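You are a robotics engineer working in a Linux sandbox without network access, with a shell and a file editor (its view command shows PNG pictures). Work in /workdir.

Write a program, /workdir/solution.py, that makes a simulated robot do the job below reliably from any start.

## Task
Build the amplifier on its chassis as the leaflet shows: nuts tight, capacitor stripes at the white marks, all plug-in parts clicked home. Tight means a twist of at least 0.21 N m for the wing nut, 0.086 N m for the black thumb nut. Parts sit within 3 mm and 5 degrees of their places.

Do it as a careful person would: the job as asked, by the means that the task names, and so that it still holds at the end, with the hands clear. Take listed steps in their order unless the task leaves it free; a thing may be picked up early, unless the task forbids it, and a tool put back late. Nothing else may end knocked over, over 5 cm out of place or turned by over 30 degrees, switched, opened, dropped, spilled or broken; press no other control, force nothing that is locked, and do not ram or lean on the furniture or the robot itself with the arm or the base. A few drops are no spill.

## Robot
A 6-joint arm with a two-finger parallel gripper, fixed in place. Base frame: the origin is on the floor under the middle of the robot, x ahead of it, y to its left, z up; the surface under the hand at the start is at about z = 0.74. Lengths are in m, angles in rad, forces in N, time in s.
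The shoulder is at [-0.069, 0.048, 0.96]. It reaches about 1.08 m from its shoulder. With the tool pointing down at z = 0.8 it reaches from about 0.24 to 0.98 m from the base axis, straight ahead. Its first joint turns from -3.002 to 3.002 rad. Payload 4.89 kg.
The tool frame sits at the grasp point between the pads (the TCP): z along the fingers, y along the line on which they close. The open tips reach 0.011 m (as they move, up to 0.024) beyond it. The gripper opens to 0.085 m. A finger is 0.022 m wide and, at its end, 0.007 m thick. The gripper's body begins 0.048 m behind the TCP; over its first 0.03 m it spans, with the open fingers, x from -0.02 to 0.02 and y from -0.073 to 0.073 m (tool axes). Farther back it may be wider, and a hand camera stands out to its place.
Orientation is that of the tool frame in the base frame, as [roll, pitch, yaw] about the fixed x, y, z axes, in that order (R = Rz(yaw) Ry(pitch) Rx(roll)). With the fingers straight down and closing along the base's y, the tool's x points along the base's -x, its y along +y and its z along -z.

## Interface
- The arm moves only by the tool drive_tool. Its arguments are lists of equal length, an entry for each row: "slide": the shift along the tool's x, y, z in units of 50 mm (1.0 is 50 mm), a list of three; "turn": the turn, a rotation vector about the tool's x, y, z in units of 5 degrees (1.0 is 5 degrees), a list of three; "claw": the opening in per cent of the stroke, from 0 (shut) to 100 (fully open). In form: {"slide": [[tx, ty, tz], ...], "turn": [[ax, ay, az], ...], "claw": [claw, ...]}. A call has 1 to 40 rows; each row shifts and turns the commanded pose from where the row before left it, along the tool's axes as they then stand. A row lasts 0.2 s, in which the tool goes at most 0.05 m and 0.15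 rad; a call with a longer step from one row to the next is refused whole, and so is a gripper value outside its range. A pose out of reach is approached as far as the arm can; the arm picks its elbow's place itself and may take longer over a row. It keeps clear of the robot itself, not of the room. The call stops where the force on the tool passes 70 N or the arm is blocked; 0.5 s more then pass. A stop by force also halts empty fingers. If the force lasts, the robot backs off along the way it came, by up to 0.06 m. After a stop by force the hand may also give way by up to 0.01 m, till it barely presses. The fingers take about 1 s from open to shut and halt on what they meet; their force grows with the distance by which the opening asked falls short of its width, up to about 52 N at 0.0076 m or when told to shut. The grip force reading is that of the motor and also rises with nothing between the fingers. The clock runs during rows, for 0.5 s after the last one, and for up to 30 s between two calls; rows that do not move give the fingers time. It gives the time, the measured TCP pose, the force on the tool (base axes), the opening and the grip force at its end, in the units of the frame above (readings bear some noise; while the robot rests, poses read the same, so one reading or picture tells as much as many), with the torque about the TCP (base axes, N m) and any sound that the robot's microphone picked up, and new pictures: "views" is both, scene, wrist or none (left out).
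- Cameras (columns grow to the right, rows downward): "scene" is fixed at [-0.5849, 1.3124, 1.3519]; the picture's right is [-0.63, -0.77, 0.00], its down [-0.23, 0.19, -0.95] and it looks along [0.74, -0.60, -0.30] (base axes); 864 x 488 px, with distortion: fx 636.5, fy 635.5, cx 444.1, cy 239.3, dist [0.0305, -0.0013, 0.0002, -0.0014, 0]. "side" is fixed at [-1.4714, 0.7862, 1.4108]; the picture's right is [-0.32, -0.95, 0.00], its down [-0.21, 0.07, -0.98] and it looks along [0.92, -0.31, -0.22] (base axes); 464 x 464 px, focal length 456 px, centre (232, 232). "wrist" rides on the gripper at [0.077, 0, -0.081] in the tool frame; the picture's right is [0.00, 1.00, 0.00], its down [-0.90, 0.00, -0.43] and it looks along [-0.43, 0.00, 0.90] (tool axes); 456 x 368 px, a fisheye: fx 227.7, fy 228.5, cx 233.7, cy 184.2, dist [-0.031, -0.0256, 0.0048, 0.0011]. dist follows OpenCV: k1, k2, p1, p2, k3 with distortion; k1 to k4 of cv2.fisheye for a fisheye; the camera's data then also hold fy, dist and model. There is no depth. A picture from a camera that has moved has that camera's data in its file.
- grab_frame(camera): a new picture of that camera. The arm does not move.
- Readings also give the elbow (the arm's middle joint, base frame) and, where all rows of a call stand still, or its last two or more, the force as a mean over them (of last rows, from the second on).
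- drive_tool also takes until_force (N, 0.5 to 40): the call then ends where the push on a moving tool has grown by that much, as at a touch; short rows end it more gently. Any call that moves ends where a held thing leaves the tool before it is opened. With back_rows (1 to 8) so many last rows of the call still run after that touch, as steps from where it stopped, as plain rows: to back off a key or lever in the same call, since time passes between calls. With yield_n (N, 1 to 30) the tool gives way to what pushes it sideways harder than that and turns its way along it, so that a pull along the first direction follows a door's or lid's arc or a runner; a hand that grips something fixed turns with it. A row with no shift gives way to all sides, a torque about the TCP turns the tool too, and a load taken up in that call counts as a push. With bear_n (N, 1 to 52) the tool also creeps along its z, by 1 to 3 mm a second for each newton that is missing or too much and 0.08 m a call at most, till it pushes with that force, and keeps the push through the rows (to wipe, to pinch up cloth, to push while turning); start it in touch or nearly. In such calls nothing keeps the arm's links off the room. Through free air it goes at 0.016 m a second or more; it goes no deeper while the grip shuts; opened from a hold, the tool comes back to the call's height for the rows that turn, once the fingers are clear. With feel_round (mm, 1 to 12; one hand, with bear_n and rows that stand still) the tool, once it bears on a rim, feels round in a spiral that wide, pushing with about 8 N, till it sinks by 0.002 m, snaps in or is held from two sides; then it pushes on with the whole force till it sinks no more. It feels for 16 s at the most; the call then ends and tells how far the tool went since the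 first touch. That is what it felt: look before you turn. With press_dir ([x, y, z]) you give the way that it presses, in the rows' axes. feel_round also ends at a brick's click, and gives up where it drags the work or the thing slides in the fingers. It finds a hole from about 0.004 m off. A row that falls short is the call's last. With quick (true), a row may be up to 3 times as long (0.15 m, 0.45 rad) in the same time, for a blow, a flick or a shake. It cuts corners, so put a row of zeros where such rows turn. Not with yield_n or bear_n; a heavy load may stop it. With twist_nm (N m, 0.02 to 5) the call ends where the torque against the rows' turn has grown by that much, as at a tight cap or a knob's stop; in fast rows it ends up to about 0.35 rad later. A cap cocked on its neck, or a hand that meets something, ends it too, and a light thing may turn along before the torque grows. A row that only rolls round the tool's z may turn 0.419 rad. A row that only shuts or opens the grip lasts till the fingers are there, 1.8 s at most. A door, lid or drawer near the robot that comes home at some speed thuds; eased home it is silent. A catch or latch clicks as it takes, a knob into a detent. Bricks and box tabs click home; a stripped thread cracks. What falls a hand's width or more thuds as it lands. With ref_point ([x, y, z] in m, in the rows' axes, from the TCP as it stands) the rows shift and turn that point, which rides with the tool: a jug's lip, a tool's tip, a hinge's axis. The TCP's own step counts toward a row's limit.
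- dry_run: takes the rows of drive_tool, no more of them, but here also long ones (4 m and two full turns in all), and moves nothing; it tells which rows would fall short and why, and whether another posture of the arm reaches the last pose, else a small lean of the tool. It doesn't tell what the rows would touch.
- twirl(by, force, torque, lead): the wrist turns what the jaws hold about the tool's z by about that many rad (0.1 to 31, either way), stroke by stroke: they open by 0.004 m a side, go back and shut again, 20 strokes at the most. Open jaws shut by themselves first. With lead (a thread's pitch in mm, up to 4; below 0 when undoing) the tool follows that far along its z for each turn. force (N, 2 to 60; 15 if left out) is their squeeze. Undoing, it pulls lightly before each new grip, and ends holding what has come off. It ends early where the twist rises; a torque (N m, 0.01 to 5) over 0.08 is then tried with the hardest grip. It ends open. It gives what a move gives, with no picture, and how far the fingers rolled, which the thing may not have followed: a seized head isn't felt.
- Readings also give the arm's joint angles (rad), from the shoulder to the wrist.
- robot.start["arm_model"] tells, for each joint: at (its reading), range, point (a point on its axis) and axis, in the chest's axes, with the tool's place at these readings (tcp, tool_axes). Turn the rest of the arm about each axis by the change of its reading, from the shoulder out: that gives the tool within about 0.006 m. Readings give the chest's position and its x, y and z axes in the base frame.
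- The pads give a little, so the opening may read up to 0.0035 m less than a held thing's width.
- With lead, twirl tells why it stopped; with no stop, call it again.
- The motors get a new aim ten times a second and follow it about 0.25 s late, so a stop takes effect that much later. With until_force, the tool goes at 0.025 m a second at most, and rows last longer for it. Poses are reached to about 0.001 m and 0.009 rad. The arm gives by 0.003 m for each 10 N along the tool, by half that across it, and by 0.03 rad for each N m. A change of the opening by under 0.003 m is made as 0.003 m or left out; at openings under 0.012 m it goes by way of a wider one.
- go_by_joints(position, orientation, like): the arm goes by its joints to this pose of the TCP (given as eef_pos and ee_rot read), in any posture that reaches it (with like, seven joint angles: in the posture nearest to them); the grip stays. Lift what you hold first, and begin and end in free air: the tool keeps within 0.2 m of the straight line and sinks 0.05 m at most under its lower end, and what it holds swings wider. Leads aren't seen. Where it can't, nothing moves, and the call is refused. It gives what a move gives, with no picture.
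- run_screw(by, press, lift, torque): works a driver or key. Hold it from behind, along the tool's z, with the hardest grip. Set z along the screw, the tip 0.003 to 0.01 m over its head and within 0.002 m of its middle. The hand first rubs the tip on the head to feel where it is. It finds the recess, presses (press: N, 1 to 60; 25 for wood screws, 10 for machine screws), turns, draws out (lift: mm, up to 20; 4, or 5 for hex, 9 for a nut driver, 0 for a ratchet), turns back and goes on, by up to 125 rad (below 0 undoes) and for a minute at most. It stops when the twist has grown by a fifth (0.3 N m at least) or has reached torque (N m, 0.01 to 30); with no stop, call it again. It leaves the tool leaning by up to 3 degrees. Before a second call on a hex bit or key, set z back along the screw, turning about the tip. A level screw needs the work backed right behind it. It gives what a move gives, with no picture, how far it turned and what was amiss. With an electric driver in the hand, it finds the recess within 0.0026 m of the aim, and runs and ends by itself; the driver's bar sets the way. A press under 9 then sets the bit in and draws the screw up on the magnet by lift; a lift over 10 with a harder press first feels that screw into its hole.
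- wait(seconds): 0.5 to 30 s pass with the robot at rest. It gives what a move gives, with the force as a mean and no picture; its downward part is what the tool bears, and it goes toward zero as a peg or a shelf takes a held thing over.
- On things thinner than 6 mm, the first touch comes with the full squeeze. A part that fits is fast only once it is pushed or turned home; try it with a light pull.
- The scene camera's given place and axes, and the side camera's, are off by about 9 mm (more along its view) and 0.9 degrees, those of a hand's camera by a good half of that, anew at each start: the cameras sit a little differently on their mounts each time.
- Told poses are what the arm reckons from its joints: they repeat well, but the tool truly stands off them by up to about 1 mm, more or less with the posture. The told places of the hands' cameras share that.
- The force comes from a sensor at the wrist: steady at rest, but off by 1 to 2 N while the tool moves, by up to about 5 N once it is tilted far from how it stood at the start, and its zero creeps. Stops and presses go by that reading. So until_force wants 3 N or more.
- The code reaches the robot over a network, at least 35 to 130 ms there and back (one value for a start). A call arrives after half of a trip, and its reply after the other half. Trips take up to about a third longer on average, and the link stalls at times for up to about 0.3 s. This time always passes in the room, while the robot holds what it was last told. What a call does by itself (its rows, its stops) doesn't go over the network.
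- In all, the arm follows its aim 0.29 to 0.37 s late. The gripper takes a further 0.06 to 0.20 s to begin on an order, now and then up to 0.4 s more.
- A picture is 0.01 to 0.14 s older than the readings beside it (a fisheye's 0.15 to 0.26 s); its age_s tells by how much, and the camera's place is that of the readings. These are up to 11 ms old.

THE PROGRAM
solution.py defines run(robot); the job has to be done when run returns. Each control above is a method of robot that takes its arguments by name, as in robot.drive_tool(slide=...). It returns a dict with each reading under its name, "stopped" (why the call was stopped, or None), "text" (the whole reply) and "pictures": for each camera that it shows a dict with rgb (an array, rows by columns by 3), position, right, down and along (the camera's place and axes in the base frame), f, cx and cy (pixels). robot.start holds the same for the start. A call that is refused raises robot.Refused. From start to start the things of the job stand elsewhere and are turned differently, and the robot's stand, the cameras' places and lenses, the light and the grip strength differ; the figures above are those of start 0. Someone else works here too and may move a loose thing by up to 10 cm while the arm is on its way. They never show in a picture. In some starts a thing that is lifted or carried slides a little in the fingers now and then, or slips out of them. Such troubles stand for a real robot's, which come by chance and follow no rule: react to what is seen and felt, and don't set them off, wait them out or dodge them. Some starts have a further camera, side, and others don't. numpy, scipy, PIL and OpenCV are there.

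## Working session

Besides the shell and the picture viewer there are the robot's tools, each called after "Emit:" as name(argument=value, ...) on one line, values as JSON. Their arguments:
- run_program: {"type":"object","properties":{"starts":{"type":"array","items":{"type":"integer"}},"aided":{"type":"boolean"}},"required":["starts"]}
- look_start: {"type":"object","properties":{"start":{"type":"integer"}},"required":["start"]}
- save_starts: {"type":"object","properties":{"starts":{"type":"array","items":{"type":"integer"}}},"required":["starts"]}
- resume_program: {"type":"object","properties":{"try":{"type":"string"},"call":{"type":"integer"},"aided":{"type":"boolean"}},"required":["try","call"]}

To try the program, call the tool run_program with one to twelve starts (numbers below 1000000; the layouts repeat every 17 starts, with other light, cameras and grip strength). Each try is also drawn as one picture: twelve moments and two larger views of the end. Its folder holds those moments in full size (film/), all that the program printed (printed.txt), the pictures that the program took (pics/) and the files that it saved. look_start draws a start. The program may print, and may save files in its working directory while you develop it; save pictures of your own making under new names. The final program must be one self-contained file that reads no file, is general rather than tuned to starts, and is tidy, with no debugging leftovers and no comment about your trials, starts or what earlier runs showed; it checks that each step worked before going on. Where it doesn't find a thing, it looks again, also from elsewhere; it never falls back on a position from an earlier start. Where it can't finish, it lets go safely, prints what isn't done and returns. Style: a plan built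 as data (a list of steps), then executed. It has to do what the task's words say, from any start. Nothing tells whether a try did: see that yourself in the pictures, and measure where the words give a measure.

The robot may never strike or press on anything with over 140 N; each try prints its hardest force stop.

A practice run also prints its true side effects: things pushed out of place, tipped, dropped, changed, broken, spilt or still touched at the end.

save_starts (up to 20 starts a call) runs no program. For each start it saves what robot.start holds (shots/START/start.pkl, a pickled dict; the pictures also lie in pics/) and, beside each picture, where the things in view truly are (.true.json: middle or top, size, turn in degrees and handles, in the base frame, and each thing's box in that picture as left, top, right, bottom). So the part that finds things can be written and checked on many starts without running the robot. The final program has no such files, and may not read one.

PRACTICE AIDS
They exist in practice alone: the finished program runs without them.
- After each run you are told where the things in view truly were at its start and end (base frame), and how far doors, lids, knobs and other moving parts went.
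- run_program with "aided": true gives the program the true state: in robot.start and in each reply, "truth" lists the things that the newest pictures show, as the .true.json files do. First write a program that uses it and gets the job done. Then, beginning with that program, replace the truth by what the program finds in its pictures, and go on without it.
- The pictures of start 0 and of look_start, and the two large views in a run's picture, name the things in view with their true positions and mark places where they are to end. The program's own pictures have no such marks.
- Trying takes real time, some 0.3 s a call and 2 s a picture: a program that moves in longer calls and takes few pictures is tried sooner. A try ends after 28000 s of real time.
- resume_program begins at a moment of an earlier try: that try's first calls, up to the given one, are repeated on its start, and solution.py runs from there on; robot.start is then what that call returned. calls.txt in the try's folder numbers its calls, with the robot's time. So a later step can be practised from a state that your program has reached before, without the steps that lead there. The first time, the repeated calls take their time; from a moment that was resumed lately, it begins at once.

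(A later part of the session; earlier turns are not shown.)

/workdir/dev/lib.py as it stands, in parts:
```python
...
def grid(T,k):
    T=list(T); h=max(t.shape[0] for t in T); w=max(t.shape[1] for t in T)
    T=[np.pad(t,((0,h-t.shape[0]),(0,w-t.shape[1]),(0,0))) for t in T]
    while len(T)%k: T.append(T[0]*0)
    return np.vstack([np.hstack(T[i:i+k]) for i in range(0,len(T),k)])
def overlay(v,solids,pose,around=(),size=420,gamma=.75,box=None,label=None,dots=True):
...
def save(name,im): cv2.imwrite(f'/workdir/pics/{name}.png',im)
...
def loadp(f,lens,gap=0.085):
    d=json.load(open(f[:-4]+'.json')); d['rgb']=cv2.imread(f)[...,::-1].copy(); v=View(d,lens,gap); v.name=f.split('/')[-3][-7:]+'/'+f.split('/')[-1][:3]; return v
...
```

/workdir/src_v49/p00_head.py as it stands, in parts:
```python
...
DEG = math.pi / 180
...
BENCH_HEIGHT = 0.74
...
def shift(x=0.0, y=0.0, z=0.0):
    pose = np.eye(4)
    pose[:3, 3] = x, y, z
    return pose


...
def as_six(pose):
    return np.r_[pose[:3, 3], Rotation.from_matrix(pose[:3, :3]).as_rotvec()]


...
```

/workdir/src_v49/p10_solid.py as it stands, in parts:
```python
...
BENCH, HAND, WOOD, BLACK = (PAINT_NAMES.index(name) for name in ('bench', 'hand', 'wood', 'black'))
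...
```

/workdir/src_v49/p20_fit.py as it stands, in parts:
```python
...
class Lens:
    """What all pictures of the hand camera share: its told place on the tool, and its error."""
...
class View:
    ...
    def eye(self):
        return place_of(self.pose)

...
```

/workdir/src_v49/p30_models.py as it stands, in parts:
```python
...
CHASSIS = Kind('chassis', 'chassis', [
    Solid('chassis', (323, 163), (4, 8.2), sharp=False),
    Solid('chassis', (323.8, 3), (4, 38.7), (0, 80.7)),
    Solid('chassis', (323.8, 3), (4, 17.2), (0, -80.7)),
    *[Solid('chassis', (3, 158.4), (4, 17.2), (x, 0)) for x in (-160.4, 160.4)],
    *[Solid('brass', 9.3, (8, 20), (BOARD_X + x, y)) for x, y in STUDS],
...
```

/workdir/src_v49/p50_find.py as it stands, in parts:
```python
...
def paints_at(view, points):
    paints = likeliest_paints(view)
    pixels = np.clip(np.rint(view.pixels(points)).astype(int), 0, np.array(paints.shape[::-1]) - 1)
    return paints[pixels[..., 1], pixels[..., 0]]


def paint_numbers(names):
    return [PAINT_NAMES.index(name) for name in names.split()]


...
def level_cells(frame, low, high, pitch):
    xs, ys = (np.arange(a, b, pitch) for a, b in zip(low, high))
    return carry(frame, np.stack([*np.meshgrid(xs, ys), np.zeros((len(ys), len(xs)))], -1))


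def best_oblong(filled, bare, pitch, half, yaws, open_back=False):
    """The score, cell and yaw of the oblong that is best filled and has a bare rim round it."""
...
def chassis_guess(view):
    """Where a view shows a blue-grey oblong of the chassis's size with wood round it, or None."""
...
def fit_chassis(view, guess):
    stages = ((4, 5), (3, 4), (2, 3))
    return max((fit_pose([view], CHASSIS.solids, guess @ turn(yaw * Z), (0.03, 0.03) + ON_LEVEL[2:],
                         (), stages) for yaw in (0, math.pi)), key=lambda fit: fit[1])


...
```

```bash
cd /workdir; cat dev/st.py; cat dev/lib.py; ls runs/058_start115/pics | head -50; cat runs/058_start115/printed.txt; cat runs/058_start115/calls.txt
```

```text
from lib import *
def state(path):
    class U(pickle.Unpickler):
        def persistent_load(s,i): return None if i=='robot' else KINDS[i]
    return shim(U(open(path,"rb")).load()[0])
import glob,re
def views_of(r):
    lens=pickle.load(open(r+'lens.pkl','rb')); L=[l.split() for l in open(r+'views.txt')]
    F=sorted(glob.glob(r+'pics/*_wrist.png'),key=lambda f:int(f.split('/')[-1].split('_')[0]))[1:]
    assert len(F)>=len(L),(len(F),len(L))
    return {int(n):(f,float(g)) for (n,g),f in zip(L,F)},lens
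def show(m): return None if m is None else f'c{m.cost:.2f} {lean_of(m.source@m.hold)/DEG:.0f}/{lean_of(m.goal@m.hold)/DEG:.0f} w{m.width*1e3:.0f} tip {np.round(carry(m.hold,[0,0,tip_depth(m.width)])*1e3,1).tolist()}'
"""loads the source parts into one namespace"""
import glob as _g, pickle, sys, os, time, json
for _f in sorted(_g.glob('/workdir/src/p*.py')):
    exec(compile(open(_f).read(),_f,'exec'))
np.set_printoptions(precision=4,suppress=True,linewidth=170)
def loadv(f,lens,gap=0.085):
    d=pickle.load(open(f,'rb')); v=View(d['pic'],lens,d.get('gap',gap)); v.d=d; v.name=os.path.basename(f)[:-4]; return v
def grid(T,k):
    T=list(T); h=max(t.shape[0] for t in T); w=max(t.shape[1] for t in T)
    T=[np.pad(t,((0,h-t.shape[0]),(0,w-t.shape[1]),(0,0))) for t in T]
    while len(T)%k: T.append(T[0]*0)
    return np.vstack([np.hstack(T[i:i+k]) for i in range(0,len(T),k)])
def overlay(v,solids,pose,around=(),size=420,gamma=.75,box=None,label=None,dots=True):
    e=Edges(v,solids,pose,around,spacing=1.3)
    px=e.pixels if len(e.pixels) else v.pixels(place_of(pose))[None]
    c=(px.min(0)+px.max(0))/2; h=(px.max(0)-px.min(0)).max()/2+10
    if box is not None: c,h=box
    k=size/(2*h); M=np.array([[k,0,size/2-k*c[0]],[0,k,size/2-k*c[1]]])
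    im=cv2.warpAffine(v.raw[...,::-1].copy(),M,(size,size),flags=cv2.INTER_CUBIC)
    im=(255*(im/255.)**gamma).astype(np.uint8)
    if len(e.pixels) and dots:
        s=e.support(np.zeros(len(e.pixels)))
        for p,q in zip(e.pixels,s):
            cv2.circle(im,tuple(int(a) for a in np.rint((M@np.r_[p,1])*8)),6,(0,255,0) if q>.2 else (0,255,255) if q>-.2 else (255,0,255),-1,cv2.LINE_AA,3)
    cv2.putText(im,f'{label or getattr(v,"name","")} {e.score():.2f}',(3,14),0,.5,(255,255,255),1,cv2.LINE_AA)
    return im
def save(name,im): cv2.imwrite(f'/workdir/pics/{name}.png',im)
def fitdims(build,dims,views,pose,lens,fixed=(),cam=False,posedof=(1,1,0,0,0,1),iters=((2,4),(1,3),(1,2),(1,2)),perview=0.0003,around=(),sig=2.0):
    """dims: dict of mm values. Fits dims, pose and optionally the mount."""
    names=[k for k in dims if k not in fixed]; dims=dict(dims); nv=len(views); off=np.zeros((nv,3))
    for scale,reach in iters:
        S=build(**dims); E=[];J=[]
        pert=[build(**{**dims,k:dims[k]+1e-4}) for k in names]
        for vi,v in enumerate(views):
            P=shift(*off[vi])@pose
            e=Edges(v,S,P,around,scale=scale,reach=reach,spacing=3.137); 
            if not len(e.points): continue
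            C=inverse(v.pose)@P; eye=carry(inverse(P),v.eye); cols=[]
            for Sp in pert:
                pts=np.vstack([s.edges(eye,e.step)[0] for s in Sp if s.sharp])
                if len(pts)!=len(e.all_points): cols.append(np.zeros(len(e.points))); continue
                cols.append(((v.project(carry(C,pts[e.kept]))-e.pixels)*e.across).sum(1)/1e-4)
            for a in np.eye(6): cols.append(e.predicted(inverse(v.pose)@turned_about(shift(*a[:3]*1e-6)@P,place_of(P),a[3:]*1e-6))/1e-6)
            for a in np.eye(6): cols.append(e.predicted(inverse(v.pose@nudge(a*1e-6))@P)/1e-6)
            B=np.zeros((len(e.points),3*nv))
            for k in range(3): B[:,3*vi+k]=cols[len(names)+k]
            E.append(e); J.append(np.c_[np.array(cols).T,B])
        lee=np.r_[np.full(len(names),sig),np.array(posedof)*[.01,.01,.01,.1,.1,.1]+1e-9,(np.array([.005]*3+[.02]*3) if cam else np.full(6,1e-9)),np.full(3*nv,perview+1e-9)]
        x=np.zeros(len(lee)); JJ=np.vstack(J); x0=np.r_[np.zeros(len(names)+12),off.ravel()]
        for slack in (2,1.2,.8,.5,.4,.4):
            F=[e.matches(j@x,slack) for e,j in zip(E,J)]
            r=(np.concatenate([f[0] for f in F])-JJ@x); w=np.concatenate([f[1] for f in F])/(1+(r/slack/scale)**2)/(.6*scale)**2
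            N=JJ.T@(JJ*w[:,None])+np.diag(lee**-2.); x=x+np.linalg.solve(N,JJ.T@(w*r)-(x+x0)/lee**2)
        n=len(names)
        for k,d in zip(names,x): dims[k]+=d
        pose=turned_about(shift(*x[n:n+3])@pose,place_of(pose)+x[n:n+3],x[n+3:n+6]); lens.error=lens.error@nudge(x[n+6:n+12]); off+=x[n+12:].reshape(-1,3)
    sd=np.sqrt(np.diag(np.linalg.inv(N)))
    print('rms',np.sqrt((w*r*r).sum()/w.sum()).round(3),'score',np.mean([e.score() for e in E]).round(2),'pose',as_six(pose),'mount',as_six(lens.error),'off sd mm',off.std(0)*1000)
    print(', '.join(f'{k}={dims[k]:.2f}'+(f'(±{s:.1f})' if s>.15 else '') for k,s in zip(names,sd)))
    return dims,pose,off
def ortho(v,pose,hx,hy,res,z=0):
    Xg,Yg=np.meshgrid(np.arange(-hx,hx,res),-np.arange(-hy,hy,res)-res*0)
    m=v.pixels(carry(pose,np.stack([Xg,Yg,Xg*0+z],-1))).astype(np.float32)
    return cv2.remap(v.raw[...,::-1].copy(),m[...,0],m[...,1],cv2.INTER_CUBIC)
def G(d): return type('o',(),d)
def loadp(f,lens,gap=0.085):
    d=json.load(open(f[:-4]+'.json')); d['rgb']=cv2.imread(f)[...,::-1].copy(); v=View(d,lens,gap); v.name=f.split('/')[-3][-7:]+'/'+f.split('/')[-1][:3]; return v
def survey(s):
    r=f'/workdir/data/{s}/'; lens=Lens(); C,lens.error=pickle.load(open(r+'cal.pkl','rb'))
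    return C,[loadv(f,lens) for f in sorted(_g.glob(r+'sv*.pkl'))],[loadv(f,lens) for f in sorted(_g.glob(r+'cal?.pkl'))],pickle.load(open(r+'truth.pkl','rb'))
TRUE={'rubber pad':PAD,'ring transformer':RING,'clamp disc':DISC,'green main board':BOARD,'wing nut':WING_NUT,'black thumb nut':THUMB_NUT,'yellow fuse cover':COVER,'blue relay':RELAY,'striped capacitor':CAPACITOR,'red amplifier card':CARD,'blue control board':CONTROL,'grey ribbed knob':GREY_KNOB,'orange ribbed knob':ORANGE_KNOB,'white ceramic fuse':FUSE}
KINDS={k.name:k for k in list(globals().values()) if isinstance(k,Kind)}
def world_of(s):
    "world from the truth-seeded poses"
    C,V,K,truth=survey(s); V=V+K[:1]; w=World(); R=Relief(V,C); w.things=[Thing(CHASSIS,C,True),Thing(LEAFLET,R.leaflet())]
    w.things+=[Thing(KINDS[n],P) for n,P in pickle.load(open('/workdir/dev/poses.pkl','rb'))[s] if n!='disc rest']
    F=sightings(V,CARD_RACK,.74,lambda p:length(p-carry(C,[.24,-.05,0]))<.06); w.things.append(Thing(CARD_RACK,F[0][1]))
    for t in w.things: R.leave_out(t.kind,t.pose,.012 if t.kind not in (PAD,DISC) else .02)
    w.take_relief(R); return w,C
def kin(s=0): return Kinematics(pickle.load(open(f'/workdir/shots/{s}/start.pkl','rb')))
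def render(v,scene,c,h,size=420):
    k=2*h/size; px=c+k*(np.mgrid[:size,:size].T-size/2)
    _,paint,face,normal=trace([*scene,(finger_solids(v.gap),v.tool)],v.eye,v.rays(px.reshape(-1,2)))
    im=(shaded(paint,normal)*(.85+.15*normal[:,:1])).reshape(size,size,3)[...,::-1]
    real=cv2.remap(v.raw[...,::-1].copy(),px[...,0].astype('f'),px[...,1].astype('f'),cv2.INTER_CUBIC)
    g=lambda a:(255*(np.clip(a,0,255)/255.)**.75).astype(np.uint8)
    return g(real),g(im)
def closeset(s):
    r=f'/workdir/data/c{s}/'; lens=Lens(); lens.error,T,frame,heights,bench=pickle.load(open(r+'world.pkl','rb'))
    w=World(); w.things=[Thing(KINDS[n],P,n=='chassis',l) for n,P,l in T]
    V={i:[loadv(f,lens) for f in sorted(_g.glob(r+f'*_t{i:02d}.pkl'))] for i in range(len(T))}
    return w,V,pickle.load(open(r+'truth.pkl','rb')),[loadv(f,lens) for f in sorted(_g.glob(r+'*_sv.pkl'))]
def truth_at(truth,p,r=.012):
    t=min(truth,key=lambda t:length((np.array(t['centre'])-p)[:2])); return t if length((np.array(t['centre'])-p)[:2])<r else None
def shim(b):
    w=b.world
    if not hasattr(w,'claims'): w.claims,w.snags=[],[]; w.relief.surveyed=w.relief.heights.copy()
    return b
000_scene.json
000_scene.png
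000_side.json
000_side.png
000_wrist.json
000_wrist.png
003_wrist.json
003_wrist.png
006_wrist.json
006_wrist.png
009_wrist.json
009_wrist.png
012_wrist.json
012_wrist.png
014_wrist.json
014_wrist.png
018_wrist.json
018_wrist.png
023_wrist.json
023_wrist.png
029_wrist.json
029_wrist.png
035_wrist.json
035_wrist.png
038_wrist.json
038_wrist.png
040_wrist.json
040_wrist.png
043_wrist.json
043_wrist.png
046_wrist.json
046_wrist.png
048_wrist.json
048_wrist.png
052_wrist.json
052_wrist.png
056_wrist.json
056_wrist.png
062_wrist.json
062_wrist.png
068_wrist.json
068_wrist.png
073_wrist.json
073_wrist.png
079_wrist.json
079_wrist.png
081_wrist.json
081_wrist.png
084_wrist.json
084_wrist.png
Setback: the chassis is not to be seen.
Setback: the chassis is not to be seen.
Not done: rubber pad on the bolt, ring transformer on the pad, clamp disc on the transformer, wing nut, main board on the studs, back thumb nut, front thumb nut, back fuse, front fuse, relay, fuse cover, back capacitor, front capacitor, left amplifier card, right amplifier card, control board, left grey knob, middle grey knob, orange knob.
1 0.9 s drive_tool
2 3.4 s drive_tool
3 3.4 s grab_frame
4 7.0 s drive_tool
5 7.1 s grab_frame
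6 14.5 s drive_tool
7 14.6 s grab_frame
8 23.7 s drive_tool
9 23.8 s grab_frame
10 27.4 s drive_tool
11 27.4 s grab_frame
12 36.7 s drive_tool
13 39.2 s drive_tool
14 39.2 s grab_frame
15 48.4 s drive_tool
16 55.7 s drive_tool
17 55.8 s grab_frame
18 64.9 s drive_tool
19 73.6 s drive_tool
20 75.5 s drive_tool
21 75.6 s grab_frame
22 84.8 s drive_tool
23 93.6 s drive_tool
24 96.1 s drive_tool
25 96.2 s grab_frame
26 104.9 s drive_tool
27 105.0 s grab_frame
28 108.1 s drive_tool
29 108.2 s grab_frame
30 115.2 s drive_tool
31 115.3 s grab_frame
32 124.5 s drive_tool
33 124.5 s grab_frame
34 128.5 s drive_tool
35 128.6 s grab_frame
36 137.7 s drive_tool
37 139.8 s drive_tool
38 139.9 s grab_frame
39 149.2 s drive_tool
40 156.7 s drive_tool
41 156.8 s grab_frame
42 166.1 s drive_tool
43 175.0 s drive_tool
44 176.9 s drive_tool
45 176.9 s grab_frame
46 186.1 s drive_tool
47 194.8 s drive_tool
48 197.8 s drive_tool
49 197.9 s grab_frame
50 207.2 s drive_tool
51 215.9 s drive_tool
52 219.2 s drive_tool
53 219.2 s grab_frame
54 221.5 s drive_tool
55 222.4 s drive_tool
56 231.2 s drive_tool
57 234.7 s drive_tool
58 234.8 s grab_frame
59 238.2 s drive_tool
60 238.3 s grab_frame
61 245.7 s drive_tool
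62 245.7 s grab_frame
63 254.8 s drive_tool
64 254.9 s grab_frame
65 258.4 s drive_tool
66 258.4 s grab_frame
67 267.6 s drive_tool
68 270.1 s drive_tool
69 270.2 s grab_frame
70 279.3 s drive_tool
71 286.6 s drive_tool
72 286.6 s grab_frame
73 295.7 s drive_tool
74 304.4 s drive_tool
75 306.3 s drive_tool
76 306.3 s grab_frame
77 315.5 s drive_tool
78 324.1 s drive_tool
79 326.8 s drive_tool
80 326.9 s grab_frame
81 335.8 s drive_tool
82 335.9 s grab_frame
83 338.9 s drive_tool
84 339.0 s grab_frame
85 346.0 s drive_tool
86 346.1 s grab_frame
87 355.2 s drive_tool
88 355.3 s grab_frame
89 359.2 s drive_tool
90 359.3 s grab_frame
91 368.5 s drive_tool
92 370.8 s drive_tool
93 370.9 s grab_frame
94 380.0 s drive_tool
95 387.3 s drive_tool
96 387.4 s grab_frame
97 396.8 s drive_tool
98 405.4 s drive_tool
99 407.3 s drive_tool
100 407.4 s grab_frame
101 416.6 s drive_tool
102 425.4 s drive_tool
103 428.5 s drive_tool
104 428.5 s grab_frame
105 437.7 s drive_tool
106 446.4 s drive_tool
107 449.6 s drive_tool
108 449.7 s grab_frame
109 452.0 s drive_tool
110 453.3 s drive_tool
```

```bash
cd /workdir/dev; cat > t_115.py <<'E'
from st import *
T=[]
for f in sorted(glob.glob('/workdir/runs/058_start115/pics/*_wrist.png'))[:12]:
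    v=loadp(f,Lens())
    cells = level_cells(shift(*v.eye[:2], BENCH_HEIGHT + 0.012), (-0.65, -0.65), (0.65, 0.65), 0.005)
    paints = paints_at(v, cells)
    score, cell, yaw = best_oblong(np.isin(paints, paint_numbers('chassis grey steel navy blue fins')), paints == BENCH, 0.005, (0.162, 0.082), np.arange(60) * 3 * DEG)
    g=chassis_guess(v)
    r=None
    if g is not None:
        r=fit_chassis(v,g)
        T.append(overlay(v,CHASSIS.solids,r[0]))
    print(v.name,round(score,3),cells[cell],yaw/DEG,None if r is None else (round(r[1],3),as_six(r[0])))
save('f115',grid(T,3))
E
python t_115.py; cd ..; sed -n 1,140p src/p20*.py
```

```text
tart115/000 0.89 [0.4654 0.5209 0.752 ] 135.0 (0.073, array([ 0.4573,  0.5217,  0.74  , -0.    ,  0.    , -0.7873]))
tart115/003 0.811 [0.461  0.5275 0.752 ] 135.0 (0.482, array([ 0.457 ,  0.5244,  0.74  , -0.    ,  0.    , -0.79  ]))
tart115/006 0.968 [0.4596 0.5344 0.752 ] 135.0 (0.012, array([ 0.457 ,  0.5282,  0.74  , -0.    ,  0.    , -0.7938]))
tart115/009 0.197 [0.433  0.0161 0.752 ] 72.0 None
tart115/012 0.72 [0.4532 0.5301 0.752 ] 135.0 (0.414, array([ 0.4461,  0.529 ,  0.74  , -0.    ,  0.    , -0.7908]))
tart115/014 0.967 [0.4624 0.5321 0.752 ] 135.0 (0.038, array([ 0.4571,  0.5287,  0.74  , -0.    ,  0.    , -0.795 ]))
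tart115/018 0.222 [ 0.5769 -0.2793  0.752 ] 12.0 None
tart115/023 0.325 [-0.0904  0.5851  0.752 ] 3.0 None
tart115/029 0.189 [-0.091  -0.7701  0.752 ] 81.0 None
tart115/035 0.357 [-0.1207  0.564   0.752 ] 3.0 None
tart115/038 0.96 [0.4642 0.5263 0.752 ] 135.0 (0.063, array([ 0.4633,  0.5304,  0.74  , -0.    ,  0.    ,  2.3559]))
tart115/040 0.962 [0.4632 0.5291 0.752 ] 135.0 (0.053, array([ 0.4576,  0.5279,  0.74  , -0.    ,  0.    , -0.7913]))
# ---------------------------------------------------------------- pictures

class Lens:
    """What all pictures of the hand camera share: its told place on the tool, and its error."""

    def __init__(self):
        self.told_in_tool, self.readings = CAMERA_IN_TOOL, 0
        self.error = np.eye(4)

    def note(self, tool, told):
        """Averages the told place over the readings, which are noisy."""
        self.readings += 1
        offset = as_six(inverse(tool @ self.told_in_tool) @ told)
        self.told_in_tool = self.told_in_tool @ nudge(offset / self.readings)


class View:
    """A picture of the hand camera. earlier is a view from the same place to compare it with."""

    def __init__(self, picture, lens, gap):
        self.lens, self.gap = lens, gap
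        self.raw = np.asarray(picture['rgb'])
        self.focal = np.array([picture['f'], picture.get('fy', picture['f'])])
        self.centre = np.array([picture['cx'], picture['cy']])
        self.bend = np.r_[np.asarray(picture['dist'])[3::-1], 1.0]
        axes = np.array([picture[name] for name in ('right', 'down', 'along')], float).T
        self.told = shift(*picture['position'])
        self.told[:3, :3] = Rotation.from_matrix(axes).as_matrix()
        self.tint = self.bench_colour() / COLOURS[BENCH]
        self.images, self.paints, self.earlier = {}, None, None

    def bench_colour(self):
        """How the lit wood of the bench comes out in this picture."""
        colours = cv2.blur(self.raw, (3, 3))[:260:3, ::3].reshape(-1, 3) + 1.0
        red, green, blue = colours.T
        wood = colours[(red > 60) & (np.abs(green / red - 0.85) < 0.13)
                       & (np.abs(blue / green - 0.76) < 0.16)]
        if len(wood) < 100:
            return COLOURS[BENCH]
        return np.median(wood[wood[:, 0] > 0.9 * np.median(wood[:, 0])], axis=0)

    @property
    def pose(self):
        return self.told @ self.lens.error

    @property
    def tool(self):
        return self.told @ inverse(self.lens.told_in_tool)

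    @property
    def eye(self):
        return place_of(self.pose)

    def image(self, scale=1):
        """The picture in neutral light, smoothed for reading it at every scale-th pixel."""
        if scale not in self.images:
            sigma = math.hypot(0.45, 0.8 * math.sqrt(scale ** 2 - 1))
            self.images[scale] = cv2.GaussianBlur(np.float32(self.raw / self.tint), (0, 0), sigma)
        return self.images[scale]

    def project(self, local):
        radius = np.hypot(local[..., 0], local[..., 1])
        angle = np.arctan2(radius, local[..., 2])
        bent = angle * np.polyval(self.bend, np.minimum(angle, 1.4) ** 2) / np.maximum(radius, 1e-9)
        return self.centre + self.focal * local[..., :2] * bent[..., None]

    def pixels(self, points):
        return self.project(carry(inverse(self.pose), points))

    def rays(self, pixels):
        flat = (pixels - self.centre) / self.focal
        bent = angle = np.maximum(np.linalg.norm(flat, axis=-1, keepdims=True), 1e-9)
        for _ in range(6):
            angle = bent / np.polyval(self.bend, np.minimum(angle, 1.4) ** 2)
        return np.concatenate([flat / bent * np.sin(angle), np.cos(angle)], -1) @ self.pose[:3, :3].T

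    def on_level(self, pixels, height):
        ways = self.rays(np.asarray(pixels, float))
        return self.eye + ways * (height - self.eye[2]) / np.minimum(ways[..., 2:], -1e-3)

    def shows(self, pixels, margin=5):
        """Which pixels lie in the lens's circle and clear of the gripper's body."""
        rows, columns = self.raw.shape[:2]
        u, v = pixels[..., 0], pixels[..., 1]
        aside = np.abs(u - self.centre[0])
        return ((np.minimum(u, v) > margin) & (u < columns - margin) & (v < rows - 45 - margin)
                & (lengths(pixels - self.centre) < 0.96 * self.focal[0] - margin)
                & ((v < 268 - margin) | (aside < 1050 * self.gap - 5)))

    def sample(self, pixels, scale=1):
        grid = pixels.astype(np.float32)
        return cv2.remap(self.image(scale), grid[..., 0], grid[..., 1], cv2.INTER_CUBIC,
                         borderMode=cv2.BORDER_REPLICATE)


# ---------------------------------------------------------------- fitting models to pictures

TAPS = np.arange(-3.0, 3.1)
FINE_TAPS = np.arange(-4.75, 4.8, 0.5)
APART = np.abs(FINE_TAPS[:, None] - FINE_TAPS)
BLUR = np.exp(-0.5 * ((TAPS[:, None] - FINE_TAPS) / 0.8) ** 2)
BLUR /= BLUR.sum(1, keepdims=True)
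GRAIN = np.eye(3 * len(TAPS)) * 3.0 ** 2
MIDDLING = np.tile(0.7 * COLOURS[BENCH], len(TAPS))
ANYTHING = GRAIN + np.kron(BLUR @ np.exp(-APART / 25) @ BLUR.T, 55 ** 2 + np.eye(3) * 22 ** 2)


def appearance(scene, eye, ways):
    """The colour, paint and face that a scene shows along each of some rays."""
    _, paint, face, normal = trace(scene, eye, ways.reshape(-1, 3))
    colour = COLOURS[paint] * (0.68 + 0.32 * np.maximum(normal[:, 2:], 0))
    return colour.reshape(ways.shape), paint.reshape(ways.shape[:-1]), face.reshape(ways.shape[:-1])


def log_density(error, covariance):
    misfit = ((error @ np.linalg.inv(covariance)) * error).sum(-1)
    return (-0.5 * (8 + error.shape[-1]) * np.log1p(misfit / 8)
            - 0.5 * np.linalg.slogdet(covariance)[1][..., None])


def profile_odds(seen, colour, paint, face):
    """The log-likelihood of the colours seen across edges, given how a scene appears there."""
    alike = (face[:, :, None] == face[:, None, :]) * np.exp(-0.5 * (APART / 12) ** 2)
    cover = GRAIN + np.kron(BLUR @ alike @ BLUR.T, np.eye(3) * 7 ** 2)
    for change in (0.3 * colour, np.repeat(GLOSS[paint][..., None], 3, -1)):
        effect = np.einsum('tf,nfc->ntcf', BLUR, change).reshape(len(colour), len(GRAIN), -1)
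        cover += effect @ alike @ effect.transpose(0, 2, 1)
    return log_density(seen - (BLUR @ colour).reshape(len(colour), 1, -1), cover)


class Edges:
    """How well a view bears out a model's edges, for each shift across each of them.

    The colours across an edge are taken as a Gaussian process around the model's colours, which
    lets every face vary in shade and gloss. The evidence is its odds against an arbitrary picture
    and, if strict, also against the scene without the model.
    """

    def __init__(self, view, solids, pose, around=(), scale=1, reach=3, spacing=3.5, strict=False):
        self.view = view
```

```bash
cd /workdir; cat src/p10*.py | sed -n 1,400p
```

```text
# ---------------------------------------------------------------- solid models

# Colour under neutral light, and how far highlights may stray from it.
PAINTS = {
    'bench': ((182, 156, 118), 8), 'hand': ((40, 37, 33), 15), 'wood': ((140, 108, 72), 7),
    'chassis': ((96, 105, 111), 14), 'brass': ((110, 92, 42), 20), 'steel': ((148, 146, 140), 42),
    'black': ((48, 45, 41), 13), 'white': ((196, 190, 176), 22), 'grey': ((118, 114, 108), 20),
    'green': ((45, 96, 57), 11), 'blue': ((55, 82, 136), 26), 'navy': ((54, 51, 53), 17),
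    'red': ((122, 48, 41), 19), 'yellow': ((192, 156, 55), 22), 'orange': ((165, 88, 40), 18),
    'fins': ((126, 124, 118), 36), 'gold': ((160, 130, 55), 12), 'paper': ((205, 200, 192), 15),
}
PAINT_NAMES = list(PAINTS)
COLOURS = np.array([colour for colour, _ in PAINTS.values()], float)
GLOSS = np.array([gloss for _, gloss in PAINTS.values()], float)
BENCH, HAND, WOOD, BLACK = (PAINT_NAMES.index(name) for name in ('bench', 'hand', 'wood', 'black'))


class Circle:
    def __init__(self, radius):
        self.radius = radius
        self.corners = radius * np.array([[math.cos(a), math.sin(a)]
                                          for a in np.arange(12) * math.tau / 12])

    def crossing(self, start, ways):
        """Where rays enter and leave, with the normal and the number of the side at the entry."""
        a, b = np.maximum((ways ** 2).sum(1), 1e-12), ways @ start
        square = b * b - a * (start @ start - self.radius ** 2)
        root = np.sqrt(np.maximum(square, 0))
        enter = np.where(square > 0, (-b - root) / a, 1e3)
        leave = np.where(square > 0, (-b + root) / a, -1e3)
        normal = (start + ways * enter[:, None]) / self.radius
        return enter, leave, normal, np.zeros(len(ways), int)

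    def rim(self, spacing):
        count = max(8, int(math.tau * self.radius / spacing))
        angles = (np.arange(count) + 0.5) * math.tau / count
        out = np.c_[np.cos(angles), np.sin(angles)]
        return self.radius * out, out @ [[0, 1], [-1, 0]]

    def uprights(self, eye):
        spread = math.acos(min(1.0, self.radius / max(length(eye), 1e-9)))
        angles = heading(eye) + np.array([-spread, spread])
        return self.radius * np.c_[np.cos(angles), np.sin(angles)]

    def distance(self, points):
        return np.hypot(points[:, 0], points[:, 1]) - self.radius


class Polygon:
    """Convex, with its corners counter-clockwise."""

    def __init__(self, corners):
        self.corners = np.array(corners, float)
        self.sides = np.roll(self.corners, -1, 0) - self.corners
        self.normals = unit(self.sides) @ [[0, -1], [1, 0]]
        self.offsets = (self.normals * self.corners).sum(1)

    def crossing(self, start, ways):
        slope = ways @ self.normals.T
        t = (self.offsets - self.normals @ start) / np.where(np.abs(slope) < 1e-9, 1e-9, slope)
        entries = np.where(slope <= -1e-9, t, -1e3)
        side = entries.argmax(1)
        return entries.max(1), np.where(slope > -1e-9, t, 1e3).min(1), self.normals[side], side

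    def rim(self, spacing):
        points, ways = [], []
        for corner, side in zip(self.corners, self.sides):
            count = max(1, int(length(side) / spacing))
            points.append(corner + np.outer((np.arange(count) + 0.5) / count, side))
            ways.append(np.tile(unit(side), (count, 1)))
        return np.vstack(points), np.vstack(ways)

    def uprights(self, eye):
        return self.corners

    def distance(self, points):
        return (self.normals @ points.T - self.offsets[:, None]).max(0)


def outline(size):
    """From millimetres: a diameter, a rectangle's two sides, or a list of corners."""
    if np.ndim(size) == 0:
        return Circle(size * MM / 2)
    if np.ndim(size) == 1:
        return Polygon(np.array([[-1, -1], [1, -1], [1, 1], [-1, 1]]) * size * MM / 2)
    return Polygon(np.array(size) * MM)


class Solid:
    """An outline drawn out along one axis from span[0] to span[1] (mm), perhaps with a bore."""

    def __init__(self, paint, size, span, at=(0, 0), bore=None, axis=2, sharp=True):
        self.paint = PAINT_NAMES.index(paint)
        self.outline = outline(size)
        self.bore = None if bore is None else outline(bore)
        self.low, self.high = span[0] * MM, span[1] * MM
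        self.axes = np.roll(np.eye(3), 2 - axis, 0)
        self.origin = np.array([at[0], at[1], 0]) * MM
        self.sharp = sharp
        self.corners = self.outward(self.drawn_out(self.outline.corners, (self.low, self.high)))
        self.middle = (self.corners.min(0) + self.corners.max(0)) / 2
        self.radius = lengths(self.corners - self.middle).max() * 1.04

    @staticmethod
    def drawn_out(points, heights):
        return np.vstack([np.c_[points, np.full(len(points), h)] for h in heights])

    def inward(self, points):
        return points @ self.axes.T - self.origin

    def outward(self, points):
        return (points + self.origin) @ self.axes

    def cast(self, eye, ways):
        """For each ray: the depth of its hit (inf for none), the normal and the face's number."""
        start, ways = self.inward(eye), ways @ self.axes.T
        rise = np.where(np.abs(ways[:, 2]) < 1e-9, 1e-9, ways[:, 2])
        ends = np.array([(self.low - start[2]) / rise, (self.high - start[2]) / rise])
        enter, leave, normal, side = self.outline.crossing(start[:2], ways[:, :2])
        on_end = ends.min(0) > enter
        depth, leave = np.maximum(enter, ends.min(0)), np.minimum(leave, ends.max(0))
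        normal = np.where(on_end[:, None], np.outer(-np.sign(rise), Z), np.c_[normal, 0 * rise])
        face = np.where(on_end, 0, 2 + side)
        if self.bore is not None:
            first, last, _, _ = self.bore.crossing(start[:2], ways[:, :2])
            inside = (first <= depth) & (depth < last)
            depth, face = np.where(inside, last, depth), np.where(inside, 1, face)
            normal[inside] = 0
        return np.where((depth < leave) & (depth > 0), depth, np.inf), normal @ self.axes, face

    def edges(self, eye, spacing):
        """Points on the edges that may show from the eye, and the edges' directions."""
        points, ways = [], []
        for shape in filter(None, (self.outline, self.bore)):
            rim, along = shape.rim(spacing)
            points.append(self.drawn_out(rim, (self.low, self.high)))
            ways.append(self.drawn_out(along, (0, 0)))
        count = int((self.high - self.low) / spacing)
        if count:
            heights = self.low + (np.arange(count) + 0.5) / count * (self.high - self.low)
            points.append(self.drawn_out(self.outline.uprights(self.inward(eye)[:2]), heights))
            ways.append(np.tile(Z, (len(points[-1]), 1)))
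        return self.outward(np.vstack(points)), np.vstack(ways) @ self.axes

    def distance(self, points):
        local = self.inward(points)
        across = self.outline.distance(local[:, :2])
        if self.bore is not None:
            across = np.maximum(across, -self.bore.distance(local[:, :2]))
        along = np.maximum(self.low - local[:, 2], local[:, 2] - self.high)
        return (np.hypot(np.maximum(across, 0), np.maximum(along, 0))
                + np.minimum(np.maximum(across, along), 0))


def trace(scene, eye, ways):
    """Casts rays into a list of (solids, pose): depth, paint, face number and normal of each."""
    depth = np.full(len(ways), np.inf)
    paint, face = np.full(len(ways), BENCH), np.zeros(len(ways), int)
    normal = np.tile(Z, (len(ways), 1))
    number = 0
    for solids, pose in scene:
        start, local = carry(inverse(pose), eye), ways @ pose[:3, :3]
        for solid in solids:
            number += 16
            towards = solid.middle - start
            near = np.flatnonzero((local @ towards) ** 2 > towards @ towards - solid.radius ** 2)
            if len(near):
                t, out, side = solid.cast(start, local[near])
                first = t < depth[near] - 1e-6
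                hit = near[first]
                depth[hit], paint[hit], face[hit] = t[first], solid.paint, number + side[first]
                normal[hit] = out[first] @ pose[:3, :3].T
    return depth, paint, face, normal
```

View /workdir/pics/f115.png

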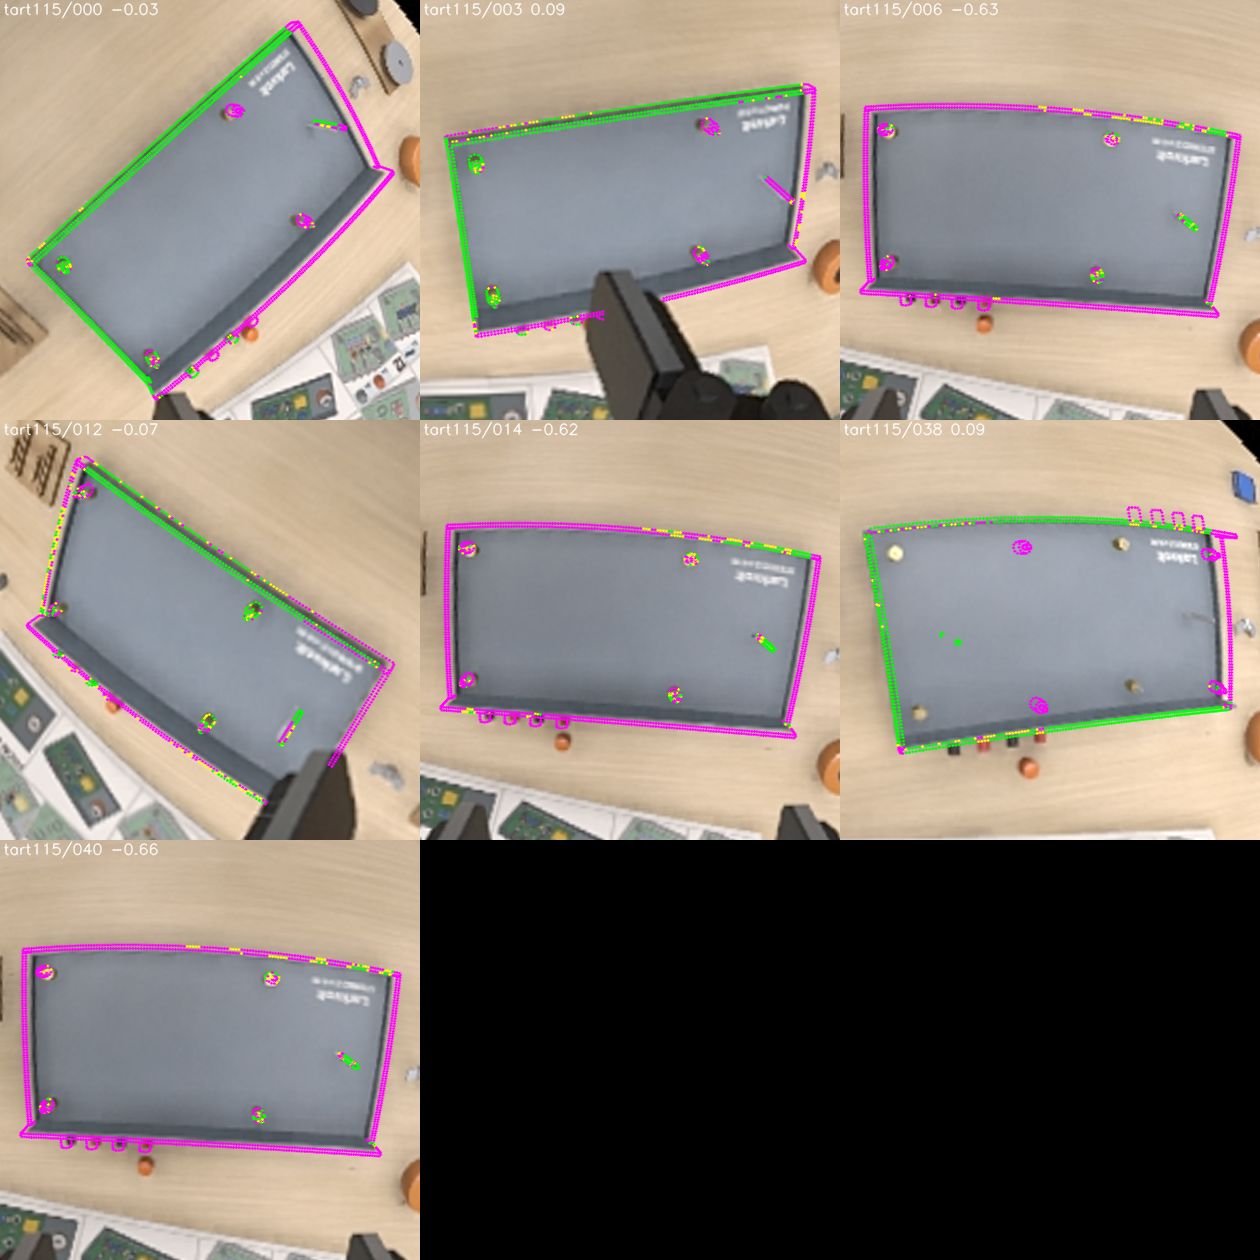

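```bash
cd /workdir; sed -n 140,300p src/p20*.py; sed -n 118,175p src/p75*.py; grep -n "ON_LEVEL =" src/*.py; grep -n "^CHASSIS" -B3 -A28 src/p30*.py
```

```text
        self.view = view
        eye = view.eye
        step = spacing * scale * length(place_of(pose) - eye) / view.focal[0]
        found = [s.edges(carry(inverse(pose), eye), step) for s in solids if s.sharp]
        points, ways = np.vstack([f[0] for f in found]), np.vstack([f[1] for f in found])
        world = carry(pose, points)
        pixels = view.pixels(world)
        along = view.pixels(carry(pose, points + ways * MM)) - pixels
        across = unit(along) @ [[0, 1], [-1, 0]]
        scene = [(solids, pose), (finger_solids(view.gap), view.tool), *around]
        far = lengths(world - eye)
        keep = np.flatnonzero(view.shows(pixels) & (lengths(along) * far > 0.07))
        keep = keep[trace(scene, eye, unit(world[keep] - eye))[0] > far[keep] - 0.3 * MM]
        taps = view.rays(pixels[keep, None] + across[keep, None] * FINE_TAPS[:, None] * scale)
        looks = [appearance(some, eye, taps) for some in (scene, scene[1:])[:1 + strict]]
        _, paint, face = looks[0]
        half = len(FINE_TAPS) // 2
        good = (face[:, half - 1] != face[:, half]) & ~(paint[:, 3:-3] == HAND).any(1)
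        keep = keep[good]
        self.points, self.pixels, self.across = points[keep], pixels[keep], across[keep]
        self.shifts = np.arange(-reach, reach + 0.1, 0.5) * scale
        self.scale = scale
        self.evidence = np.zeros((0, len(self.shifts)))
        if len(keep):
            seen = self.profiles(reach)
            own, *rivals = (profile_odds(seen, *(part[good] for part in look)) for look in looks)
            self.evidence = own - np.max([log_density(seen - MIDDLING, ANYTHING), *rivals], 0)

    def profiles(self, reach):
        """The picture's colours across each edge point, for each shift."""
        offsets = np.arange(TAPS[0] - reach, TAPS[-1] + reach + 0.1, 0.5) * self.scale
        line = self.view.sample(self.pixels[:, None] + self.across[:, None] * offsets[:, None], self.scale)
        windows = np.arange(len(self.shifts))[:, None] + 2 * np.arange(len(TAPS))
        return line[:, windows].reshape(len(line), len(self.shifts), -1)

    def support(self, shifts):
        """The bounded evidence of every edge point at these shifts (points along the last axis)."""
        index = np.rint((shifts - self.shifts[0]) / (0.5 * self.scale)).astype(int)
        index = np.clip(index, 0, len(self.shifts) - 1)
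        return np.tanh(self.evidence / 8)[np.arange(len(self.evidence)), index]

    def score(self):
        return float(self.support(np.zeros(len(self.evidence))).sum() / (len(self.evidence) + 3))

    def matches(self, predicted, slack):
        """The likeliest shift of each edge point near the predicted one, and its weight."""
        rows = np.arange(len(self.evidence))
        pull = 0.5 * ((self.shifts - predicted[:, None]) / (slack * self.scale)) ** 2
        best = np.clip((self.evidence - pull).argmax(1), 1, len(self.shifts) - 2)
        before, peak, after = (self.evidence[rows, best + k] for k in (-1, 0, 1))
        bend = np.maximum(2 * peak - before - after, 1e-6)
        within = np.clip((after - before) / (2 * bend), -1, 1)
        weight = bend / (bend + 1.5) / (1 + np.exp(-np.clip(peak / 2, -20, 20)))
        return self.shifts[best] + within * 0.5 * self.scale, weight * (np.abs(within) < 1)

    def predicted(self, camera_from_model):
        moved = self.view.project(carry(camera_from_model, self.points)) - self.pixels
        return (moved * self.across).sum(1)


def settle(edge_sets, poses_for, leeway, values=None):
    """The values for which poses_for(values), one pose of the model in each view's camera frame,
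    fits the edges best. leeway is how far each value is expected to lie from zero."""
    leeway = np.asarray(leeway, float)
    values = np.zeros(len(leeway)) if values is None else values

    def predict(trial):
        return [e.predicted(pose) for e, pose in zip(edge_sets, poses_for(trial))]

    scale = np.concatenate([np.full(len(e.points), e.scale) for e in edge_sets])
    base = np.concatenate(predict(values))
    slopes = np.array([(np.concatenate(predict(values + 1e-5 * axis)) - base) / 1e-5
                       for axis in np.eye(len(values))]).T / scale[:, None]
    for slack in (2.0, 1.2, 0.8, 0.5, 0.4, 0.4):
        predicted = predict(values)
        found = [e.matches(p, slack) for e, p in zip(edge_sets, predicted)]
        error = (np.concatenate([f[0] for f in found]) - np.concatenate(predicted)) / scale
        weight = np.concatenate([f[1] for f in found]) / (1 + (error / slack) ** 2) / 0.6 ** 2
        normal = slopes.T @ (slopes * weight[:, None]) + np.diag(leeway ** -2)
        values = values + np.linalg.solve(normal, slopes.T @ (weight * error) - values / leeway ** 2)
    return values


def moved(pose, values, pivot, axes=np.eye(3)):
    """The pose, shifted and turned about a point by six values along some axes."""
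    return shift(*axes @ values[:3]) @ turned_about(pose, pivot, axes @ values[3:])


def middle_of(solids):
    corners = np.vstack([solid.corners for solid in solids])
    return (corners.min(0) + corners.max(0)) / 2


ON_LEVEL = (0.01, 0.01, 1e-6, 1e-6, 1e-6, 0.3)
ASKEW = (0.01, 0.01, 0.004, 0.15, 0.15, 0.3)
COARSE_TO_FINE = ((2, 3), (1, 3), (1, 2))
WIDE_TO_FINE = ((3, 4), *COARSE_TO_FINE)


def fit_pose(views, solids, pose, leeway=ON_LEVEL, around=(), stages=COARSE_TO_FINE, axes=np.eye(3),
             strict=False):
    """The pose near the given one that fits the views best, and its score from -1 to 1."""
    pivot, values = carry(pose, middle_of(solids)), np.zeros(6)

    def poses_for(trial):
        return [inverse(view.pose) @ moved(pose, trial, pivot, axes) for view in views]

    for scale, reach in stages:
        edges = [Edges(view, solids, moved(pose, values, pivot, axes), around, scale, reach,
                       strict=strict) for view in views]
        values = settle(edges, poses_for, leeway, values)
    support = np.concatenate([e.support(e.predicted(p)) for e, p in zip(edges, poses_for(values))])
    return moved(pose, values, pivot, axes), float(support.sum() / (len(support) + 3))


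def fit_lens(lens, views, solids, pose):
    """Finds where the camera truly sits from views of a thing that stands still. Returns its pose."""
    def poses_for(trial):
        placed, error = moved(pose, trial[6:], place_of(pose)), lens.error @ nudge(trial[:6])
        return [inverse(view.told @ error) @ placed for view in views]

    leeway = [0.005] * 3 + [0.02] * 3 + [0.01, 0.01, 0.005, 1e-6, 1e-6, 0.1]
    for scale, reach in ((6, 5), (4, 5), (3, 4), (2, 4), (1.5, 3), (1, 3), (1, 2)):
        edges = [Edges(view, solids, pose, (), scale, reach, spacing=5) for view in views]
        values = settle(edges, poses_for, leeway)
        pose, lens.error = moved(pose, values[6:], place_of(pose)), lens.error @ nudge(values[:6])
    return pose
    def gauge_lens(self, overview):
        views, frame = [overview], self.chassis.pose
        for x, y, height, yaw, lean in GAUGING:
            for more in (0, 0.03, 0.06, 0.09):
                tool = camera_at(carry(frame, (x, y, height + more)), heading(frame[:3, 1]) + yaw, lean)
                if self.planner.view_posture(tool) is not None:
                    views.append(self.pilot.look_from(tool))
                    break
        self.chassis.pose = fit_lens(self.arm.lens, views, CHASSIS.solids, frame)
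        if np.median([Edges(view, CHASSIS.solids, self.chassis.pose).score() for view in views]) < 0.35:
            self.arm.lens.error = np.eye(4)
            raise Setback('the views of the chassis do not agree')

    def enter(self, views, kinds):
        """Enters the likeliest sightings of some kinds, as many of each as are still missing."""
        def free(point, margin=0.002):
            return (self.world.on_bench(point) and length(point - self.chassis.middle) < 0.75
                    and not any(length((thing.middle - point)[:2]) < 0.008 if thing.doubted
                                else thing.covers(point, margin)
                                for thing in self.world.things if thing.kind not in (CARD_RACK, STAND)))

        around = [(CHASSIS.solids, self.chassis.pose)]
        found = [Thing(kind, pose, likeness=likeness) for kind in kinds for rest in kind.rests
                 for likeness, pose in sightings(views, kind, self.world.level + rest, free, around)]
        for thing in sorted(found, key=lambda thing: -thing.likeness):
            known = sum(other.kind is thing.kind and not other.doubted for other in self.world.things)
            if thing.likeness > 0.25 and known < self.counts.get(thing.kind, 1) and free(thing.middle, 0.004):
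                self.world.things = [other for other in self.world.things
                                     if not (other.doubted and other.covers(thing.middle, 0.01))]
                self.world.add(thing)

    def suspects(self, views, kind):
        """What looks like a part that fell, be it on the bench or on other things; best first."""
        others = [thing for thing in self.world.things if thing.fitted or not (thing.doubted or thing.fell)]
        scene, found = [(thing.kind.solids, thing.pose) for thing in others], []
        built = [(thing.kind.solids, thing.pose) for thing in others if thing.fitted]
        decks = [(deck, level) for deck, level in self.world.decks() if deck.covers(self.fall, 0.2)]
        stances = kind.stances + kind.tumbles
        for deck, level in [(None, self.world.level), *decks]:
            def wanted(point):
                if deck:
                    return deck.covers(point, 0.5 * kind.radius)
                return self.world.on_bench(point) and not self.chassis.covers(point, 0)

            def hints(view, *sought):
                if view.earlier is None:
                    return [point for point in patches(view, *sought)
                            if not any(thing.covers(point, 0) for thing in others)]
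                return changes(view, *sought, () if view.earlier in self.records else built)

            for _, pose in sightings(views, kind, level, wanted, scene, hints, stances)[:8]:
                judges = best_views(views, kind.middle_at(pose), 3)
                if judges:
                    merit, _ = borne_out(judges, kind, pose, ASKEW, scene)
                    likeness = (merit - length((place_of(pose) - self.fall)[:2])
                                - 0.2 * len(self.world.snags_at(kind.middle_at(pose))))
                    found.append(Thing(kind, pose, likeness=likeness, handled=True, fell=True))
        seen = [other for other in others if other.kind is kind]
src/p20_fit.py:233:ON_LEVEL = (0.01, 0.01, 1e-6, 1e-6, 1e-6, 0.3)
86-STRIPE_TOP = 40.2
87-POTS = (-20, 5, 30)
88-
89:CHASSIS = Kind('chassis', 'chassis', [
90-    Solid('chassis', (323, 163), (4, 8.2), sharp=False),
91-    Solid('chassis', (323.8, 3), (4, 38.7), (0, 80.7)),
92-    Solid('chassis', (323.8, 3), (4, 17.2), (0, -80.7)),
93-    *[Solid('chassis', (3, 158.4), (4, 17.2), (x, 0)) for x in (-160.4, 160.4)],
94-    *[Solid('brass', 9.3, (8, 20), (BOARD_X + x, y)) for x, y in STUDS],
95-    *[Solid('steel', 3.5, (20, 27.5), (BOARD_X + x, y)) for x, y in STUDS],
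96-    Solid('steel', 3.2, (8, 53), (BOLT_X, 0)),
97-    *[Solid(paint, 9.4, (82.2, 93.8), (27.9, 50 + 24 * k), axis=1)
98-      for k, paint in enumerate(('red', 'black', 'red', 'black'))]])
99-PAD = Kind('rubber pad', DARK, [Solid('black', 56, (0, 4), bore=6.3)],
100-           [Grip(Y, 56, (0, 0, 0), (0, 0, 4), dip=1.5)],
101-           twins=SPINS, two_ended=True, cylinder=True, rests=(0.02, 0.0), sure=0.7, squeeze=0.006)
102-RING = Kind('ring transformer', 'orange red', [
103-    Solid('orange', 57.5, (0.6, 29.3), bore=10, sharp=False), Solid('black', 23.4, (0, 29.9), bore=7.6)],
104-    [Grip(Y, 57.5, (0, 0, 8), (0, 0, 22))], twins=SPINS, two_ended=True, cylinder=True)
105-DISC = Kind('clamp disc', PALE, [Solid('steel', 48, (0, 4), bore=6.2)],
106-            [Grip(Y, 48, (0, 0, 0), (0, 0, 4), dip=1.5)],
107-            twins=SPINS, two_ended=True, cylinder=True, rests=(0.02, 0.0), sure=0.6, squeeze=0.006)
108-WING_NUT = Kind('wing nut', PALE, [
109-    Solid('steel', 12, (0, 9), bore=4), Solid('steel', WING_OUTLINE, (-1.75, 1.75), axis=1),
110-    Solid('steel', WING_OUTLINE[::-1] * (1, -1), (-1.75, 1.75), axis=1)],
111-    [Grip(X, 32, (0, -4, 11.5), (0, 4, 15.5), least=0.7),
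112-     Grip(X, 32, (0, -1.5, 11.5), (0, 1.5, 15.5), least=0.5, cost=2),
113-     *[Grip(turn(skew * DEG * Z)[:3, 0], 32, (0, -1.5, 11.5), (0, 1.5, 15.5), least=0.9, cost=2, dip=1.3)
114-       for skew in (-8, 8)],
115-     Grip(Z, 16, (-8, -1.5, 8), (8, 1.5, 8), least=0.8, cost=2),
116-     Grip(Y, 3.5, (-8, 0, 11), (8, 0, 16), least=0.6, cost=2)],
117-    (*[Y_UP @ turn(roll * DEG * Z) for roll in (-16, 16, 0)], UPRIGHT),
```

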